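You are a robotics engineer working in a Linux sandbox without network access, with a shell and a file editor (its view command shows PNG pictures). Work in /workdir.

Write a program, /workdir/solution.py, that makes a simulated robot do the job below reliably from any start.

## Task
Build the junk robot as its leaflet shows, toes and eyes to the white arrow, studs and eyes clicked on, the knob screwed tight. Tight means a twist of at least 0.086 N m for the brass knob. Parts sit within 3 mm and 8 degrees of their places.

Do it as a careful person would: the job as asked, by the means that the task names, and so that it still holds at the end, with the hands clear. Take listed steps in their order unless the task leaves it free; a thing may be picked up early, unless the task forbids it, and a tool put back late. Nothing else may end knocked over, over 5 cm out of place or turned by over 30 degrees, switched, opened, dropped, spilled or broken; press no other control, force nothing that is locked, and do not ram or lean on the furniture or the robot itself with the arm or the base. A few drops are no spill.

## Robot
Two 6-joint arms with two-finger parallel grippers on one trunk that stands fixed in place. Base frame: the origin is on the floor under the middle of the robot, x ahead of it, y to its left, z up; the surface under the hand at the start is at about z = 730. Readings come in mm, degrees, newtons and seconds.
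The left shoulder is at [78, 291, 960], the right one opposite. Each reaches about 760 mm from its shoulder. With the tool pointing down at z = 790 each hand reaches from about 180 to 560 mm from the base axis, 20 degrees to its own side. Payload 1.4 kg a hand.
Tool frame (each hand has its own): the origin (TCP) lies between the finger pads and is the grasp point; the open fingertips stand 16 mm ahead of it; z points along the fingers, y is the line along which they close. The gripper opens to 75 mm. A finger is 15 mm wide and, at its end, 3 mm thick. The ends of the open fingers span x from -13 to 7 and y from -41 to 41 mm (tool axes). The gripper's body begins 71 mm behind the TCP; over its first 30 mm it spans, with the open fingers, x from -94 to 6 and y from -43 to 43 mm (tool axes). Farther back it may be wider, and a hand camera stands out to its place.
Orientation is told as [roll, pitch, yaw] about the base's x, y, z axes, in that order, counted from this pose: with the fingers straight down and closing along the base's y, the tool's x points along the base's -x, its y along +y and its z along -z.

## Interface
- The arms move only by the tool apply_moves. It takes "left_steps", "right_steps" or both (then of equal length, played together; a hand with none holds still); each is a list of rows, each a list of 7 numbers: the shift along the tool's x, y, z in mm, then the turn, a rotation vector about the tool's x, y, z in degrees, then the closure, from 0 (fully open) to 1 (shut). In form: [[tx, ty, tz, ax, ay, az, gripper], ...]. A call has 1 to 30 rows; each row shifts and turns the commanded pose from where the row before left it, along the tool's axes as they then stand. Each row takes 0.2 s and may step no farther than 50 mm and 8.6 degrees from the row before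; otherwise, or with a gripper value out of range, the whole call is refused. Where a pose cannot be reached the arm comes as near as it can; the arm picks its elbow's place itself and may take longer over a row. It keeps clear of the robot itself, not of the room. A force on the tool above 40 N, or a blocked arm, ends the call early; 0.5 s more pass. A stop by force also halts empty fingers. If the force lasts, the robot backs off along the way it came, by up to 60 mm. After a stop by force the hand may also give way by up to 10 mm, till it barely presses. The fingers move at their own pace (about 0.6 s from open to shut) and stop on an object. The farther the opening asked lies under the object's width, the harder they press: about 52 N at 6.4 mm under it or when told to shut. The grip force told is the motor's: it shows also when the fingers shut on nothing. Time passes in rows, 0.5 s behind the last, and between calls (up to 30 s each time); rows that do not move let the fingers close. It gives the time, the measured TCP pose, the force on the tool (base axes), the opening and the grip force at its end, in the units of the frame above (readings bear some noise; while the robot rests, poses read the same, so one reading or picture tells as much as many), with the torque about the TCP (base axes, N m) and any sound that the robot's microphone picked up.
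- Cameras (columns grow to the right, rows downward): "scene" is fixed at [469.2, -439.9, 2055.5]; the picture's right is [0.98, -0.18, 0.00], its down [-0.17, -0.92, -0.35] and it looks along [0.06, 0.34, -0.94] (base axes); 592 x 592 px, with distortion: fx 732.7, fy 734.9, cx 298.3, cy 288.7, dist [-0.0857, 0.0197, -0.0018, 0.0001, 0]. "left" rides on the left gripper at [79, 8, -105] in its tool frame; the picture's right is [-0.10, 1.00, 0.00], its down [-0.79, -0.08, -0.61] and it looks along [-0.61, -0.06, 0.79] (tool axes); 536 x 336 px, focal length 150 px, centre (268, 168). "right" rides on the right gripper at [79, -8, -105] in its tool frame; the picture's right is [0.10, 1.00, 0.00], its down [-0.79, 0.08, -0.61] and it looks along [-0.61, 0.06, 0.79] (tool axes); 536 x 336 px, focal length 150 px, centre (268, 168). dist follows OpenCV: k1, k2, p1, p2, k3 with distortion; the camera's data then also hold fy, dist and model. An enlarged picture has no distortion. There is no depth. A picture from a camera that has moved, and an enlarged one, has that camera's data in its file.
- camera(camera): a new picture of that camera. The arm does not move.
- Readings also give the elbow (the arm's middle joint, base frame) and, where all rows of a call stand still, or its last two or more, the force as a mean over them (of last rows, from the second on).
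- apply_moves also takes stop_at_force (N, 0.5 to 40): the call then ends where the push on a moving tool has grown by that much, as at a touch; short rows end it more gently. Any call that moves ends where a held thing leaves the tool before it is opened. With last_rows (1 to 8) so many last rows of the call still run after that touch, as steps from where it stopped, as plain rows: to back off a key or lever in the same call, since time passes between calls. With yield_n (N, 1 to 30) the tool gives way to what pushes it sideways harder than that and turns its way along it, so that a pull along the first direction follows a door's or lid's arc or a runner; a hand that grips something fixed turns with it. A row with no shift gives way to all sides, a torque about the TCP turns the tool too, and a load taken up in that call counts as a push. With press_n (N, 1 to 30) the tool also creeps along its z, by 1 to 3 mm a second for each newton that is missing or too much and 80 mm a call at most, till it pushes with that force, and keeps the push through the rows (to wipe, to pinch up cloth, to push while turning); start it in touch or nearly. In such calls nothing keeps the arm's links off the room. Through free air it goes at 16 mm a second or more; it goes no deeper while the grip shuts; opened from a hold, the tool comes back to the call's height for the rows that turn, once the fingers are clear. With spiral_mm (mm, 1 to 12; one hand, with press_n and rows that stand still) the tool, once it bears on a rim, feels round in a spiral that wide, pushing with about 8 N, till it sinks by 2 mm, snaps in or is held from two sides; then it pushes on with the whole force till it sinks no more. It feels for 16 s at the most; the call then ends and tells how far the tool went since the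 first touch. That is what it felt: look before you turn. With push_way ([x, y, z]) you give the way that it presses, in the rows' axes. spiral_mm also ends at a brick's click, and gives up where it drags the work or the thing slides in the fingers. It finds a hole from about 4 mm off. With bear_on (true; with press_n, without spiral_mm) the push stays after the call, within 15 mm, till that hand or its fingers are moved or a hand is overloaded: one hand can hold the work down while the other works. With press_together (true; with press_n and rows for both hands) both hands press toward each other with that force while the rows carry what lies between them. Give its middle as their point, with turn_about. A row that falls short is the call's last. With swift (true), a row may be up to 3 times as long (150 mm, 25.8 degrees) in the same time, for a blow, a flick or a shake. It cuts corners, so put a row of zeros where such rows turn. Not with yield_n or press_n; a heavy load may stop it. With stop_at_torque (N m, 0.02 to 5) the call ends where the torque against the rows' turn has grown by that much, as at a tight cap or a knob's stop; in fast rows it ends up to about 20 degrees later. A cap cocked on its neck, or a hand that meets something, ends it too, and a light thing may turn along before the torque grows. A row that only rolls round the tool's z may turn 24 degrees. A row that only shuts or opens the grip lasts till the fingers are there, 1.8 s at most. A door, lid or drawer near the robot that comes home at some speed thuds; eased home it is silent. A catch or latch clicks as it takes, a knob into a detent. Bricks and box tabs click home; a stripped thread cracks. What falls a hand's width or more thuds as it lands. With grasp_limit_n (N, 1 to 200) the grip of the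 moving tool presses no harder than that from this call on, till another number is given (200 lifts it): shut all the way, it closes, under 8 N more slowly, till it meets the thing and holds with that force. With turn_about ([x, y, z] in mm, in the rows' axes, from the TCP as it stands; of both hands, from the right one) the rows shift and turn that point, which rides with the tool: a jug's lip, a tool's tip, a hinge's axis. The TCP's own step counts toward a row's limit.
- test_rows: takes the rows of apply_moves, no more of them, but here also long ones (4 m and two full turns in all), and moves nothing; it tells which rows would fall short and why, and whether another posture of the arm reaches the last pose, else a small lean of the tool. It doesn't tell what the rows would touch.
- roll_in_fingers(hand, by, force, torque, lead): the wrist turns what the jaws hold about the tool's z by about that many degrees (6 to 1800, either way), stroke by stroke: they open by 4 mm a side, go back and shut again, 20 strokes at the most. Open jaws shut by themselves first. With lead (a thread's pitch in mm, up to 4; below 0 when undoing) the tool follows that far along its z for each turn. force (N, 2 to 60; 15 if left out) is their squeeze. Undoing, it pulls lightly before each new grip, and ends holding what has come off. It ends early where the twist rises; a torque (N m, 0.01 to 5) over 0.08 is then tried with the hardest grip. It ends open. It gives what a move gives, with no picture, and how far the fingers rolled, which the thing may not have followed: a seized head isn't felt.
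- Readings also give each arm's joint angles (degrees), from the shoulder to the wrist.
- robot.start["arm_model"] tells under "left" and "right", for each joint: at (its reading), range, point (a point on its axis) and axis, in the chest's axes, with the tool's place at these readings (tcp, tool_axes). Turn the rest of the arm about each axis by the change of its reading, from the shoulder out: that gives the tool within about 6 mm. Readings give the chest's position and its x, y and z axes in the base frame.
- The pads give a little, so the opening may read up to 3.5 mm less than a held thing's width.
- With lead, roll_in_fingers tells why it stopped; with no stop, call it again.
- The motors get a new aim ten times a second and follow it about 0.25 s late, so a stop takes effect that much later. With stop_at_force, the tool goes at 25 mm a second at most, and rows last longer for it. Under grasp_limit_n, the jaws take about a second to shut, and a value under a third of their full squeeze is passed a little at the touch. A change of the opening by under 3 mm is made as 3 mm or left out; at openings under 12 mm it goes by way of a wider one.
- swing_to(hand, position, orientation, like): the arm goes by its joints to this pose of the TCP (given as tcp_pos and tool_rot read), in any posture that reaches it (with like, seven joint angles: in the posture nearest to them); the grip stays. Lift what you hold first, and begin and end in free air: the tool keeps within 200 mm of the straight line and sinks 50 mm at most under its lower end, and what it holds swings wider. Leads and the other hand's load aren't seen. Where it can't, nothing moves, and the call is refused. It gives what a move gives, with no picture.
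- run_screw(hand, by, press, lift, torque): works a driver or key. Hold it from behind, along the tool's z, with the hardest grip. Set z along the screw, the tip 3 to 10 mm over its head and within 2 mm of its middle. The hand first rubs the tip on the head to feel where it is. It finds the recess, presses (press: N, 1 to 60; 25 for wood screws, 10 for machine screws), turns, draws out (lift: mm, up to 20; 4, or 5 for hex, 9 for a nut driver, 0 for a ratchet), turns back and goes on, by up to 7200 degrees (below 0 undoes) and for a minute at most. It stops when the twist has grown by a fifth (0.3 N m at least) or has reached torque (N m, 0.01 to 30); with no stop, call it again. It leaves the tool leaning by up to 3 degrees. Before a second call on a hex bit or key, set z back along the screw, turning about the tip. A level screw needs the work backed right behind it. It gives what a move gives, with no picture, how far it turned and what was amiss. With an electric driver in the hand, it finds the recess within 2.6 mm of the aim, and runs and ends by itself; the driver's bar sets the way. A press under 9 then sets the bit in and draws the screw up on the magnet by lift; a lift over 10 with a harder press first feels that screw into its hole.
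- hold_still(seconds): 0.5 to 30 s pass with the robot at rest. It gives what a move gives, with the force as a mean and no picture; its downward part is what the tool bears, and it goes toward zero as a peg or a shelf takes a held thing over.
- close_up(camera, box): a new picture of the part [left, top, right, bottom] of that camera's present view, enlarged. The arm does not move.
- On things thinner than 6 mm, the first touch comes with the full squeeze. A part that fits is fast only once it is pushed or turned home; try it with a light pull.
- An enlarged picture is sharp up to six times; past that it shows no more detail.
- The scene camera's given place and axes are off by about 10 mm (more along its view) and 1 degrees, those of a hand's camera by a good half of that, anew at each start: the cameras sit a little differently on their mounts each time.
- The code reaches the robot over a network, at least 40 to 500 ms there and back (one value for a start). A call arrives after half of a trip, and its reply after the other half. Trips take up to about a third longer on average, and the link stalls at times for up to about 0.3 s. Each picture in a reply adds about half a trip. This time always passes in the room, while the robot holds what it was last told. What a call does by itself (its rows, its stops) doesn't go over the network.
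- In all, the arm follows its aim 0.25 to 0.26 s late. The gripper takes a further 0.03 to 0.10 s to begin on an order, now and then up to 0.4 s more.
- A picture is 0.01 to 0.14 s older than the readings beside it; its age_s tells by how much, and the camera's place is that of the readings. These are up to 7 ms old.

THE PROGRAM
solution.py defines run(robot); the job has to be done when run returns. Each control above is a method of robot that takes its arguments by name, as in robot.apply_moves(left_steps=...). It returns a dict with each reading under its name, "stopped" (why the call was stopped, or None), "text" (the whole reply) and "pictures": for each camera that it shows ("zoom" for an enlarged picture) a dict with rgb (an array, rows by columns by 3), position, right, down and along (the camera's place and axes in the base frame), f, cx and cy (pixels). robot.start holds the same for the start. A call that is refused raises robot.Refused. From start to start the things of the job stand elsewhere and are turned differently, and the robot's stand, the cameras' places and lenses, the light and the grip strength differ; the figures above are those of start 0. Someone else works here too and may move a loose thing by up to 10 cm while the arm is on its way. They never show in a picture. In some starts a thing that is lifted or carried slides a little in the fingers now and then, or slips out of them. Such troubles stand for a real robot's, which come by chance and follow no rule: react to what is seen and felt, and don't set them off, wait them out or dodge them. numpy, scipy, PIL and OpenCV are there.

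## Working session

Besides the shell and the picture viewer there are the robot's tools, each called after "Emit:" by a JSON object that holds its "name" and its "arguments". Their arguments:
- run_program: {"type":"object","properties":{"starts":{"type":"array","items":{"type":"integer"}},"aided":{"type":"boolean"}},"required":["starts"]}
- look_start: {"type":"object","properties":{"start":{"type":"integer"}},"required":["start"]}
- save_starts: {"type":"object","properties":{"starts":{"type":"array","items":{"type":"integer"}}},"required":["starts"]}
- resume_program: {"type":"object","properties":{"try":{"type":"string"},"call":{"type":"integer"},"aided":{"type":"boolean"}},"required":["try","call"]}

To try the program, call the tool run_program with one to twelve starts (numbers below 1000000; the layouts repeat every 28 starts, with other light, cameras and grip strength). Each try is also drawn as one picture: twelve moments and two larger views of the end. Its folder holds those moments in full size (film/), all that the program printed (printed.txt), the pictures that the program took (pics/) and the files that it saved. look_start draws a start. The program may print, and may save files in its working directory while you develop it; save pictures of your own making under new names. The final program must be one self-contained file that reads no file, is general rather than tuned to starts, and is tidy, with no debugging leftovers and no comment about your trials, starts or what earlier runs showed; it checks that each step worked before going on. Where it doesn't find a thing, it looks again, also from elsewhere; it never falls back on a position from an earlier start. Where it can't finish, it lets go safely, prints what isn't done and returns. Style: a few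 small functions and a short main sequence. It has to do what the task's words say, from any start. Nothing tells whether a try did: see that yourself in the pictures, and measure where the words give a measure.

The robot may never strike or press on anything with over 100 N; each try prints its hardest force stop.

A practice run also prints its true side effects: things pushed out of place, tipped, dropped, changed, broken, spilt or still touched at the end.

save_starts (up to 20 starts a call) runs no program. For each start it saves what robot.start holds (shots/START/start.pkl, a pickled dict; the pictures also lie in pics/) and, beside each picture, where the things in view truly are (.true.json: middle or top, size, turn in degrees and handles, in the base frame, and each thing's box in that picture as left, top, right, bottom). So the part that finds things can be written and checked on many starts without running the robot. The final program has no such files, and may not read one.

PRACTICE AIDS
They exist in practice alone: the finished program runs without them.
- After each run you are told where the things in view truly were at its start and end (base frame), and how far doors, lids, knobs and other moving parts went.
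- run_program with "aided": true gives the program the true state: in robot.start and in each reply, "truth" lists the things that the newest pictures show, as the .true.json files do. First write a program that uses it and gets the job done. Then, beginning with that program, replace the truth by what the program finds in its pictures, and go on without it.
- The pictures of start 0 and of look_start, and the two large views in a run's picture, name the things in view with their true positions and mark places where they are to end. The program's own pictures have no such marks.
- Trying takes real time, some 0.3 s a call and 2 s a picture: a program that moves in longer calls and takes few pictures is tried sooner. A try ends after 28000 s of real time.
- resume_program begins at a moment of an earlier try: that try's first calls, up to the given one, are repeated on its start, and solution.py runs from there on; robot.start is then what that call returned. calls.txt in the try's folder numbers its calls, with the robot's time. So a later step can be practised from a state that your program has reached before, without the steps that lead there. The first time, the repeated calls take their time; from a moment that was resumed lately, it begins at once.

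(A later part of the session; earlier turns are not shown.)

```bash
cd /workdir; ls; ls dev; wc -l dev/src/*.py; cat solution.py
```

```text
dev
pics
runs
shots
solution.py
start0
tmp
__pycache__
aid.py
an1.py
an10.py
an2.py
an3.py
an4.py
an5.py
an6.py
an7.py
an8.py
an9.py
bigmiss.py
build.sh
cl.py
col.py
drift.py
dv.py
e_.py
ed.py
exp1.py
exp2.py
fit0.py
k2.py
kin.py
knobm.py
lab.py
lg.sh
lint.py
main.py
models.py
mont.py
mv.py
plans.sh
plot.py
raw.py
rough.py
seatlog.py
sh_all.py
sh_big.py
sh_finger.py
sh_x.py
show.py
smoke.py
sol_pipeline.py
src
src_029
src_030
src_031
src_034
src_035
stat_.py
stiff.py
sweep.py
t1.py
t2.py
t3.py
t4.py
t5.py
t_.py
t_board.py
t_esc.py
t_exam.py
t_eye.py
t_face.py
t_feas.py
t_find.py
t_flip.py
t_hold.py
t_host.py
t_last.py
t_limb.py
t_lm.py
t_plan.py
t_press.py
t_rake.py
t_rest.py
t_shoe.py
t_survey.py
t_turn.py
t_turn2.py
t_work.py
t_yaw.py
topv.py
twistm.py
why.py
wrapper.py
    97 dev/src/1_geo.py
   135 dev/src/2_shape.py
   118 dev/src/3_parts.py
   202 dev/src/4_vision.py
   291 dev/src/6_arm.py
   257 dev/src/7_cell.py
   309 dev/src/8_find.py
   436 dev/src/9a_plan.py
   322 dev/src/9b_skill.py
   389 dev/src/9c_seat.py
    65 dev/src/9d_job.py
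  2621 total
import sys; sys.path.insert(0,'/workdir/dev')
import lab
def run(robot): lab.whole(robot,cap=110)
```

```bash
cd /workdir/dev; cat src/9a_plan.py
```

```text
# ---------------------------------------------------------------- choosing grips

FRONT = rot(X * np.pi / 2)


class Seat:
    """Where a part belongs: on which host, at what pose there, and how far its peg stands out from that."""

    def __init__(self, kind, host, place, peg, R=EYE):
        self.kind, self.host, self.local, self.peg = kind, host, pose(R, place), peg
        self.level, self.part, self.fast, self.pressed, self.play = R[2, 2] < 0.5, None, False, False, 4.5 * DEG
        self.turns = [(pose(rot(Z * spin * DEG)) @ about(kind.centre, Y * flip), 0 if kind.plain else abs(spin) / 140)
                      for spin in range(-kind.swing, kind.swing + 1, 15) for flip in (0, np.pi)[:1 + kind.ends_alike]]

    def at(self, out=0.0):
        """The part's pose when it is so far out along the peg."""
        return self.host.T @ self.local @ shift(Z * out)

    def from_tip(self, part):
        """Where a part's hole is, seen from the tip of the peg."""
        return apply(inv(self.at(self.peg)), part.T[:3, 3])


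class Grip:
    """One way for an arm to take a part: the tool's pose in the part's frame, and the width there."""

    def __init__(self, arm, local, width):
        self.arm, self.local, self.width = arm, local, width


def tool_on(point, bearing, lean):
    """The tool's pose, in a part's frame, for taking it at a point."""
    R = rot(Z * (bearing + 90) * DEG) @ rot(-Y * lean * DEG) @ DOWN
    return pose(R, point - R @ [3 * -R[2, 0] - 0.5, 0, 11 if point[2] < 15 else 6])


@cache
def catalogue(kind):
    """All grips on a kind of part: tool poses, widths, and a number shared by those that differ only by its symmetry."""
    def closes_freely(T):
        return clearance(fingers(T, width + 1) + [Body(HAND, T)], part, 1) > 0 and clearance(fingers(T, width + 8), part, 3) > 2.2

    entries, part = [], [Body(kind, np.eye(4))]
    for point, width, bearings, *tilt in kind.grips:
        tilt = about(np.array(point), Y * sum(tilt) * DEG)
        for bearing in [0] if bearings is ALL_ROUND else np.r_[bearings, np.add(bearings, 180)]:
            for lean in np.arange(-180, 180, 7.5):
                tools = (tilt @ shift(Z * up) @ tool_on(point, bearing, lean) for up in np.arange(0, 4, 0.7))
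                tool = next(filter(closes_freely, tools), None)
                spins = () if tool is None else np.arange(0, 360, 15) * DEG if bearings is ALL_ROUND else [0]
                entries += [(pose(rot(Z * spin)) @ tool, width, len(entries) + n * (not kind.plain))
                            for n, spin in enumerate(spins)]
    return [np.array(column) for column in zip(*entries)]


class Chances:
    """What each grip of the catalogue costs each arm on a part that lies at T, leaving aside what is around it."""

    def __init__(self, cell, kind, T):
        self.arms, self.T, (self.tools, self.widths, _) = cell.arms, T, catalogue(kind)
        upward = T[2] @ self.tools
        i = np.flatnonzero((abs(upward[:, 1]) < 0.55) & (upward[:, 2] < -0.45))
        tools, spans = T @ self.tools[i], np.ones((len(i), 1, 3))
        spans[:, 0, 1] = self.widths[i] / 2 + 7
        tips = box((-7, 6), (-1, 1), (16,)) * spans @ tools[:, :3, :3].swapaxes(1, 2) + tools[:, None, :3, 3]
        self.lifts, self.costs = np.zeros(len(upward)), np.full((2, len(upward)), np.inf, np.float32)
        self.lifts[i] = lifts = (ground(cell, tips) + 1.8 - tips[..., 2]).max(1, initial=0)
        tools[:, 2, 3] += lifts
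        for costs, arm in zip(self.costs, cell.arms):
            costs[i] = (0.7 * arm.strain(tools) + 0.3 * arm.strain(shift(Z * 25) @ tools)
                        + 1.2 * (1 + tools[:, 2, 2]) + abs(tools[:, 2, 1]) + np.where(lifts < 5, 0.1 * lifts, np.inf))
        self.costs = (self.costs + 0.3 * (self.widths != self.widths[0])).ravel()

    def grip(self, n):
        side, n = divmod(n, len(self.tools))
        return Grip(self.arms[side], shift(self.T[2, :3] * self.lifts[n]) @ self.tools[n], self.widths[n])

    def ranked(self):
        return [(self.costs[n], self.grip(n)) for n in np.argsort(self.costs)[:np.isfinite(self.costs).sum()]]


def room(cell, grip, T, part, spare):
    """The clearance of an arm that has a part at T between its fingers, with spare mm of opening."""
    bodies = grip.arm.bodies(grip.arm.solve(T @ grip.local), grip.width + spare, False)
    return clearance(bodies, cell.obstacles(grip.arm, part), 9)


def crowding(cell, grip, T, part):
    """How unwelcome a grip is for what lies around it."""
    gaps = []
    for height in (0, 8, 25):
        gaps.append(room(cell, grip, shift(Z * height) @ T, part, 12))
        if gaps[-1] < len(gaps):
            return np.inf
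    return 0.15 * (9 - gaps[1])


def seat_costs(arm, tools, seat):
    """What it costs an arm to seat a part with each of its turns and each of these grips, leaving aside what is around."""
    turns, extra = map(np.array, zip(*seat.turns))
    tip, tools = seat.at(seat.peg + 12), turns[:, None] @ tools
    slant = np.arcsin(unit(tip[:3, 3] - arm.shoulder) @ tip[:3, 2])
    strains = arm.strain(tip @ tools.reshape(-1, 4, 4)).reshape(tools.shape[:2])
    return strains + 2 * (1 + tools[..., 2, 2]) ** 2 + 4 * slant ** 2 + extra[:, None] + norm(tools[..., :2, 3]) ** 2 / 1000


def mountings(cell, grip, part, seat):
    """The cheapest way to seat a part held so: cost, the part's turn on the seat, and how far out it is let go."""
    best, costs = (np.inf, None, None), seat_costs(grip.arm, grip.local, seat)[:, 0]
    fall = np.clip(seat.peg - 20, 0, 40)
    for n in np.argsort(costs):
        if costs[n] >= min(best[0], 5):
            break
        turn, reached, least = seat.turns[n][0], np.inf, np.inf
        for out in [*np.linspace(seat.peg + 12, 6, int(seat.peg / 15) + 2), 0]:
            T = seat.at(out) @ turn
            if leeway(grip.arm.solve(T @ grip.local)) < 0 or (gap := room(cell, grip, T, part, 6)) < (3 if out and fall else 0.5):
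                break
            reached, least = out, min(least, gap) if out else least
        cost = costs[n] + (reached / 30 if fall else 3 * np.exp(-least / 2.5))
        if reached <= fall and cost < best[0]:
            best = cost, turn, reached
    return best


def awkwardness(cell, part, T):
    """How bad a place is for a part: far from both shoulders, close to the trunk or close to other things."""
    body = Body(part.shape, T)
    far = min(norm((body.centre - arm.shoulder)[:2]) for arm in cell.arms)
    cramped = 30 - clearance([body], cell.resting(part), 30) + 0.4 * max(0, 150 - norm((body.centre - cell.stand.centre)[:2]))
    return max(far - 520, 0) / 30 + max(310 - body.centre[0], 0) / 20 + cramped / 15 + on_edge(cell, body)


def free_places(cell, part, rests=None, most=250):
    """Poses in which a part could be laid on the board, clear of the others; upright, unless other rests are given."""
    kind, places, others = part.shape, [], cell.resting(part)
    rests = rests or [EYE, DOWN][:1 + kind.ends_alike]
    for _ in range(10 * most):
        R = rot(Z * RANDOM.uniform(0, 2 * np.pi)) @ rests[RANDOM.integers(len(rests))]
        spot = apply(cell.board.T, [*RANDOM.uniform(-1, 1, 2) * (BOARD.pieces[0].half[:2] - min(kind.radius, 45) - 8), 0])
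        T = pose(R, spot - R @ kind.centre * [1, 1, 0] - Z * (kind.corners @ R[2]).min())
        if norm((spot - cell.stand.centre)[:2]) > 110 and clearance([Body(kind, T)], others) > 14:
            places.append(T)
        if len(places) == most:
            break
    return places


def cheapest_chain(steps, finish):
    """The cheapest (place, grip) pairs that lead from place 0 to a finish: take, lay down, take, and so on."""
    levels = [finish]
    for _ in range(2 * (len(steps) > 1)):
        levels.append((steps[1:] + (steps[1:] + levels[-1]).min(1)[:, None]).min(0) + 0.8)
    hops = np.argmin([(steps[0] + level).min() for level in levels])
    chain = [(0, np.argmin(steps[0] + levels[hops]))]
    for level in levels[:hops][::-1]:
        place = 1 + np.argmin(steps[1:, chain[-1][1]] + (steps[1:] + level).min(1))
        chain += [(place, chain[-1][1]), (place, np.argmin(steps[place] + level))]
    return chain


def way_to_seat(cell, part, seat, places):
    """The cost of bringing a part to its seat, the first grip, and where that lays it down (None: on the seat)."""
    chances, (tools, _, sorts) = [Chances(cell, part.shape, T) for T in [part.T] + places], catalogue(part.shape)
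    steps, sorts = np.float32([c.costs for c in chances]), np.r_[sorts, sorts + len(sorts)]
    finish = np.float32([seat_costs(arm, tools, seat).min(0) for arm in cell.arms]).ravel()
    best, checked = (9.0, None, None), set()

    def cost():
        return sum(steps[pair] for pair in chain) + 0.4 * (len(chain) - 1) + finish[last]

    for attempt in range(400):
        chain = cheapest_chain(steps, finish)
        last = chain[-1][1]
        if cost() > best[0] - 0.1 - 0.005 * attempt:
            break
        for place, n in set(chain) - checked:
            extra = crowding(cell, chances[place].grip(n), chances[place].T, part)
            steps[place, n] += extra
            steps[place] += min(extra, 0.1) * (place > 0)
        if sorts[last] not in checked:
            finish[sorts == sorts[last]] = mountings(cell, chances[chain[-1][0]].grip(last), part, seat)[0]
        checked |= {*chain, sorts[last]}
        if cost() < best[0]:
            best = cost(), chances[0].grip(chain[0][1]), chances[chain[1][0]].T if len(chain) > 1 else None
    return best


def way_to_right(cell, part):
    """The cost, the grip and the place for laying a toppled part down as upright as may be; from there it settles by itself."""
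    kind, tilt = part.shape, part.shape.tilt(part.T)
    turns = [rot(axis * by * DEG) for axis in (Y, X)[:2 - kind.plain] for by in range(-180, 180, 15)]
    places = free_places(cell, part, [R for R in turns if 55 * DEG < tilt - kind.tilt(R) < 125 * DEG] + [EYE] * int(tilt < 1), 700)
    here, there = Chances(cell, kind, part.T), [Chances(cell, kind, T) for T in places]
    costs = here.costs + [c.costs + 2.5 * kind.tilt(c.T) + awkwardness(cell, part, c.T) / 2 for c in there]
    at_start = cache(lambda n: crowding(cell, here.grip(n), part.T, part))
    for place, n in zip(*np.unravel_index(np.argsort(costs, axis=None)[:min(np.isfinite(costs).sum(), 20000)], costs.shape)):
        if at_start(n) < np.inf and crowding(cell, here.grip(n), shift(Z) @ places[place], part) < np.inf:
            return 3 + kind.tilt(places[place]), here.grip(n), places[place]
    return 9.0, None, None


def next_move(cell, seat):
    """Which part to take, by which grip (None: it has to be brought near first), and where to lay it for a new grip."""
    loose = [part for part in cell.loose(seat.kind) if part.sure]
    if not loose:
        raise Trouble(f"no {seat.kind.name} is in sight")
    plans = [(*way_to_seat(cell, part, seat, []), part) for part in loose]
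    for part in loose * int(min(plan[0] - plan[3].regrips for plan in plans) > 2.2):
        plans.append((*way_to_seat(cell, part, seat, free_places(cell, part)), part))
        if seat.kind.tilt(part.T) > 50 * DEG and min(plan[0] for plan in plans) > 4:
            plans.append((*way_to_right(cell, part), part))
    cost, grip, T, part = min(plans, key=lambda plan: (plan[0], awkwardness(cell, plan[3], plan[3].T)))
    log("  plan", cost)
    return part, grip, T


def way_aside(cell, part, holds, rests=None):
    """The best of these grips (with their costs) for laying a part down in easy reach, and where; or None twice."""
    places = np.array(free_places(cell, part, rests))
    bad = np.array([awkwardness(cell, part, T) + max(T[0, 3] + 60 - cell.stand.T[0, 3], 0) / 150 for T in places])
    bad += angle(places[:, :3, 0], cell.stand.T[:3, 0]) / 2 * (part.shape is HEAD)
    bad += 9 * (norm(places[:, :3, 3] - part.T[:3, 3]) < 80) * (not part.carrier)
    costs = np.array([cost + bad + grip.arm.strain(places @ grip.local) for cost, grip in holds])
    for n in np.argsort(costs, axis=None)[:min(np.isfinite(costs).sum(), 300)]:
        grip, T = holds[n // len(places)][1], places[n % len(places)]
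        if crowding(cell, grip, shift(Z * 2 * bool(part.carrier)) @ T, part) < 0.8:
            return grip, T
    return None, None


def free_grips(cell, part, most):
    """Some grips, with their costs, that take a part where it lies."""
    found = []
    for cost, grip in Chances(cell, part.shape, part.T).ranked():
        cost += crowding(cell, grip, part.T, part) if len(found) < most else np.inf
        found += [(cost, grip)] * int(cost < np.inf)
    return found


def good_pulls(cell, part):
    """Shifts that would slide a part to a better place, with their costs."""
    now, pulls, others = awkwardness(cell, part, part.T), [], cell.resting(part)
    gap, level = clearance([part], others, 3), ground(cell, apply(part.T, part.shape.corners)).max()
    for _ in range(500):
        pull = rot(Z * RANDOM.uniform(0, 2 * np.pi)) @ X * RANDOM.uniform(20, 130)
        way = [Body(part.shape, shift(step) @ part.T) for step in np.linspace(pull / 8, pull, 8)]
        levels = ground(cell, np.array([body.centre for body in way]))
        cost = awkwardness(cell, part, way[-1].T) + norm(pull) / 150 + (levels.min() < level)
        if cost < now - 0.1 and levels.max() <= level and beyond_board(cell, way[-1].centre) < 45:
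            pulls.append((cost + 2 * (clearance(way, others, 3) < gap - 1), pull))
    return pulls


def fingertips_at(arm, point, lean, roll):
    """A pose, drawn at random, in which the fingertips are at a point; they lean by so many degrees and roll by up to so many."""
    corners, (aside, share) = box((-6.5, 5.5), (0,), (16,)), RANDOM.uniform(-1, 1, 2)
    R = rot(Z * (heading(point - arm.shoulder) + 0.5 * aside)) @ rot(-Y * lean * DEG) @ DOWN @ rot(Z * share * roll * DEG)
    return pose(R, point - R @ corners[np.argmin(corners @ R[2])])


def tip_room(cell, arm, T, gap, part):
    """The clearance of an arm whose fingers are at T, apart from the part that they touch."""
    q = arm.solve(T)
    return clearance(arm.bodies(q, gap), cell.obstacles(arm, part), 10) if leeway(q) > DEG else 0


def rake_gap(part):
    """The opening at which both fingers catch a part; they pass on either side of a spring arm's coil."""
    return (0.6 if part.shape is LIMB else 0.4) * part.shape.grips[0][1]


def bites(part, T, way):
    """How deep the edge of each finger would get into a part that stood still while they go from T along a way."""
    edges = apply(T, [[[5, s * (rake_gap(part) / 2 + 1), z] for z in (16, 12, 8)] for s in (1, -1)])
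    points = apply(inv(part.T), edges[:, None] + np.arange(3, 19, 2)[:, None, None] * way).reshape(-1, 3)
    return -np.min([piece.distance(points) for piece in part.shape.pieces], 0).reshape(2, -1).min(1)


def crown(part, point):
    """The top of a part over one of its points."""
    skin, point = apply(part.T, part.shape.skin[:, :3]), apply(part.T, point)
    return np.r_[point[:2], skin[norm((skin - point)[:, :2]) < 8, 2].max()]


def touches(cell, tops, count):
    """Ways, drawn at random, to have the fingertips at one of these points, leaning as its distance asks: arm, pose, point."""
    for arm in cell.arms * count:
        top = tops[RANDOM.integers(len(tops))]
        lean = np.interp(norm((top - arm.shoulder)[:2]), [380, 730], [0, 64]) + RANDOM.uniform(-10, 10)
        yield arm, fingertips_at(arm, top, lean, 75), top


def rakes(cell, part, pulls):
    """Ways to hook the fingers' edges over a part's far rim and pull: cost, arm, tool pose, shift, opening, force."""
    gap, trials = rake_gap(part), []
    for arm, T, top in touches(cell, [crown(part, grip[0]) - Z for grip in part.shape.grips], 500):
        T = T @ shift(Z * RANDOM.uniform(4, 16))
        way, depths = unit(T[:3, 0] * [1, 1, 0]), top[2] - apply(T, [[6, s * gap / 2, 16] for s in (1, -1)])[:, 2]
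        if depths.min() < 0.5 or leeway(arm.solve(T)) < 0 or tip_room(cell, arm, shift(Z * 2) @ T, gap, part) < 1:
            continue
        behind = (shift(-way * by) @ T for by in np.arange(6, 60, 1.5))
        T = next((P for P in behind if clearance(fingers(P, gap), [part], 3) > 1.5), None)
        if T is not None and all(tip_room(cell, arm, shift(Z * up) @ T, gap, part) > 1 + up / 8 for up in (0, 22)):
            extra = arm.strain(T) - bites(part, T, way).clip(0, 5).sum() / 8 + abs(T[2, 1])
            trials += [(cost + extra + arm.strain(shift(pull) @ T) + 3 * angle(way, pull), arm, T, pull)
                       for cost, pull in pulls if angle(way, pull) < 25 * DEG]
    return [(cost - depths.clip(0, 5).sum() / 6, arm, T, pull, gap, 0)
            for cost, arm, T, pull in sorted(trials, key=lambda t: t[0])[:3000] if (depths := bites(part, T, unit(pull))).max() > 1.5]


def presses(cell, part, pulls):
    """Ways to pin a part's leading end under a fingertip and pull: cost, arm, tool pose, shift, opening, force."""
    def stays_level(top, pull):
        path = top + np.linspace(0, pull, 8)[:, None] + box((-6, 6), (-6, 6), (0,))
        return (ground(cell, path[1:]) == ground(cell, top)).all() and (top - part.centre) @ unit(pull) > -8

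    tops, trials = [crown(part, point) for point, width, *_ in part.shape.grips if width > 10], []
    pulls = {id(top): [(cost + norm(pull) / 60, pull) for cost, pull in pulls if stays_level(top, pull)] for top in tops}
    for arm, T, top in touches(cell, tops, 1200):
        T = T @ shift(Y * np.clip(11 * T[2, 1], -3.8, 3.8))
        if pulls[id(top)] and all(tip_room(cell, arm, shift(Z * up) @ T, 2, part) > 1 + up / 8 for up in (0, 22)):
            costs, shifts = map(np.array, zip(*pulls[id(top)]))
            costs = costs + arm.strain(T) + arm.strain(np.array([shift(pull) for pull in shifts]) @ T)
            trials += [(costs[n], arm, shift(-2 * unit(shifts[n])) @ T, shifts[n], 2, 6) for n in np.argsort(costs)[:15]]
    return [trial for trial in trials if trial[0] < np.inf]


def best_drag(cell, part):
    """The arm, tool pose, shift, opening and downward force by which the fingertips drag a part to a better place; or None."""
    for ways in (presses, rakes) if part.shape is LIMB else (rakes, rakes, presses):
        for _, arm, T, pull, gap, force in sorted(ways(cell, part, good_pulls(cell, part)), key=lambda t: t[0]):
            if all(tip_room(cell, arm, shift(step) @ T, gap, part) > 0.5 for step in np.linspace(pull, pull / 6, 6)):
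                return arm, T, pull, gap, force
    return None


def handy_grips(cell, kind):
    """The usual grips on a kind of part that can take it somewhere on the bare board."""
    spots = RANDOM.uniform(-1, 1, (150, 3)) * [220, 135, 0]
    chances = [Chances(cell, kind, cell.board.T @ pose(rot(Z * RANDOM.uniform(0, 2 * np.pi)), spot)) for spot in spots]
    costs, (_, widths, sorts), grips = np.array([c.costs for c in chances]), catalogue(kind), {}
    for n in np.argsort(costs.min(0))[:(costs.min(0) < 1.2).sum()]:
        place, sort = chances[costs[:, n].argmin()], (n // len(sorts), sorts[n % len(sorts)])
        grip = place.grip(n)
        if sort not in grips and grip.width == widths[0]:
            if clearance(grip.arm.hand(place.T @ grip.local, grip.width), cell.fixed, 1) >= 1:
                grips[sort] = grip
    return list(grips.values())


def drawn_in(cell):
    """The pull that brings a far stand nearer to the arms, as far as there is room; it stays within 40 mm of its first place."""
    inward = min(((arm.shoulder - cell.site) * [1, 1, 0] for arm in cell.arms), key=norm)
    pull = cell.site + unit(inward) * np.clip(norm(inward) - 440, 0, 40) - cell.stand.T[:3, 3]
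    for share in (1, 0.6, 0.3) * int(norm(pull) > 12):
        body = Body(STAND, shift(share * pull) @ cell.stand.T)
        if clearance([body], cell.loose()) > 8 and beyond_board(cell, body.centre) < max(beyond_board(cell, cell.site), -65):
            return share * pull * [1, 1, 0]
    return 0 * X


def best_turn(cell, seat):
    """By how much to turn the stand so that an arm works well at a seat."""
    stand, start, best = cell.stand, cell.stand.T, (np.inf, 0)
    grips, senses, pull = handy_grips(cell, seat.kind), {-1, 0, 1}, drawn_in(cell)
    for turn in sorted(np.arange(-260, 270, 10) * DEG, key=abs):
        stand.T, bother = shift(pull * (turn != 0)) @ start @ pose(rot(Z * turn)), 0.4 * (turn != 0) + 0.25 * abs(turn)
        if bother + 0.4 > best[0] or turn and len(free_grips(cell, stand, 2)) < 2:
            senses.discard(np.sign(turn))
        if np.sign(turn) in senses:
            grips.sort(key=lambda grip: seat_costs(grip.arm, grip.local, seat).min())
            costs = sorted(min(mountings(cell, grip, None, seat)[0], 4) for grip in grips[:12])
            best = min(best, (bother + np.mean(costs[:4]), turn))
    stand.T = start
    log("  best turn", best[0], best[1] / DEG)
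    return best[1]


def free_turn(cell, grip, part, wanted, pull):
    """How much of a wanted turn about its own axis a grip can give a part, after a pull."""
    start, reached = part.T, 0
    for turn in [None] * any(pull) + [*np.linspace(0, wanted, int(abs(wanted) / (8 * DEG)) + 2)]:
        part.T = start if turn is None else shift(pull) @ start @ pose(rot(Z * turn))
        if leeway(grip.arm.solve(part.T @ grip.local)) < 3 * DEG or room(cell, grip, part.T, part, 14) < 2.5:
            break
        reached = turn
    part.T = start
    return reached or 0


def turning_grip(cell, part, wanted, pull=0 * X):
    """The grip that turns a part most of the wanted way, if there is any, and how far that is."""
    trials = [(cost + 3 * abs(wanted - turn) + norm(apply(grip.local, 6 * Z)[:2]) / 50, grip, turn)
              for cost, grip in Chances(cell, part.shape, part.T).ranked()
              if (turn := free_turn(cell, grip, part, wanted, pull))]
    return min(trials, key=lambda t: t[0], default=(0, None, 0))[1:]


def viewpoint(cell, arm, point, across, screens, work, steep=False):
    """The worth of the best posture for seeing a point square to a direction, from above if steep; and that posture."""
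    spots, obstacles = point + 7 * np.vstack([EYE, -EYE, 0 * X]), cell.obstacles(arm) + work
    best = -np.inf, None
    for n in range(4000):
        if n > 300 and best[0] > 0.95 + 0.4 * steep * (2 * any(across) - 1) - n / 2500:
            break
        bearing = heading(point - arm.shoulder) + RANDOM.uniform(-1.2, 1.2)
        aside, distance = rot(Z * bearing) @ Y * RANDOM.uniform(-0.4, 0.4), RANDOM.uniform(150, 300 + 160 * (n > 600))
        q = aiming(arm, point + aside * distance, distance, bearing, *RANDOM.uniform([-10, 5], [95, 35]) * DEG) if n else arm.q
        if n > 200 and n % 3 == 0 and best[1] is not None:
            q = best[1] + RANDOM.normal(0, [4, 5, 5, 7, 9, 20]) * DEG
        camera = arm.tool(q) @ arm.mount
        if n and leeway(q) < 0 or min(arm.tool(q)[2, 3], camera[2, 3]) < BOARD_LEVEL + (65 if n else 55):
            continue
        sight = point - camera[:3, 3]
        worth = min(np.sin(angle(sight, across)), 0.85) + steep * min(-unit(sight)[2], 0.85) - norm(sight) / 400
        worth -= 0.2 + 0.15 * arm.strain(arm.tool(q)) if n else 0
        if worth + 1 > best[0] and angle(sight, camera[:3, 2]) < 40 * DEG:
            worth += visible(camera[:3, 3], spots, screens + arm.bodies(q)).mean()
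            if worth > best[0] and clearance(arm.bodies(q), obstacles, 20) >= (20 if n else 13):
                best = worth, q
    return best


def watch(cell, worker, postures, point):
    """Bring the other arm's camera to see, from another side, a point that an arm works at."""
    own = point - (worker.tool(postures[0]) @ worker.mount)[:3, 3]
    work, screens = [b for q in postures for b in worker.whole(q)], cell.resting() + worker.bodies(postures[0], laden=False)
    for _ in range(3):
        q = viewpoint(cell, cell.other(worker), point, own, screens, work)[1]
        if q is not None:
            with suppress(Blocked):
                return move(cell, cell.other(worker), q)
    raise Blocked("no place from which to watch")
```

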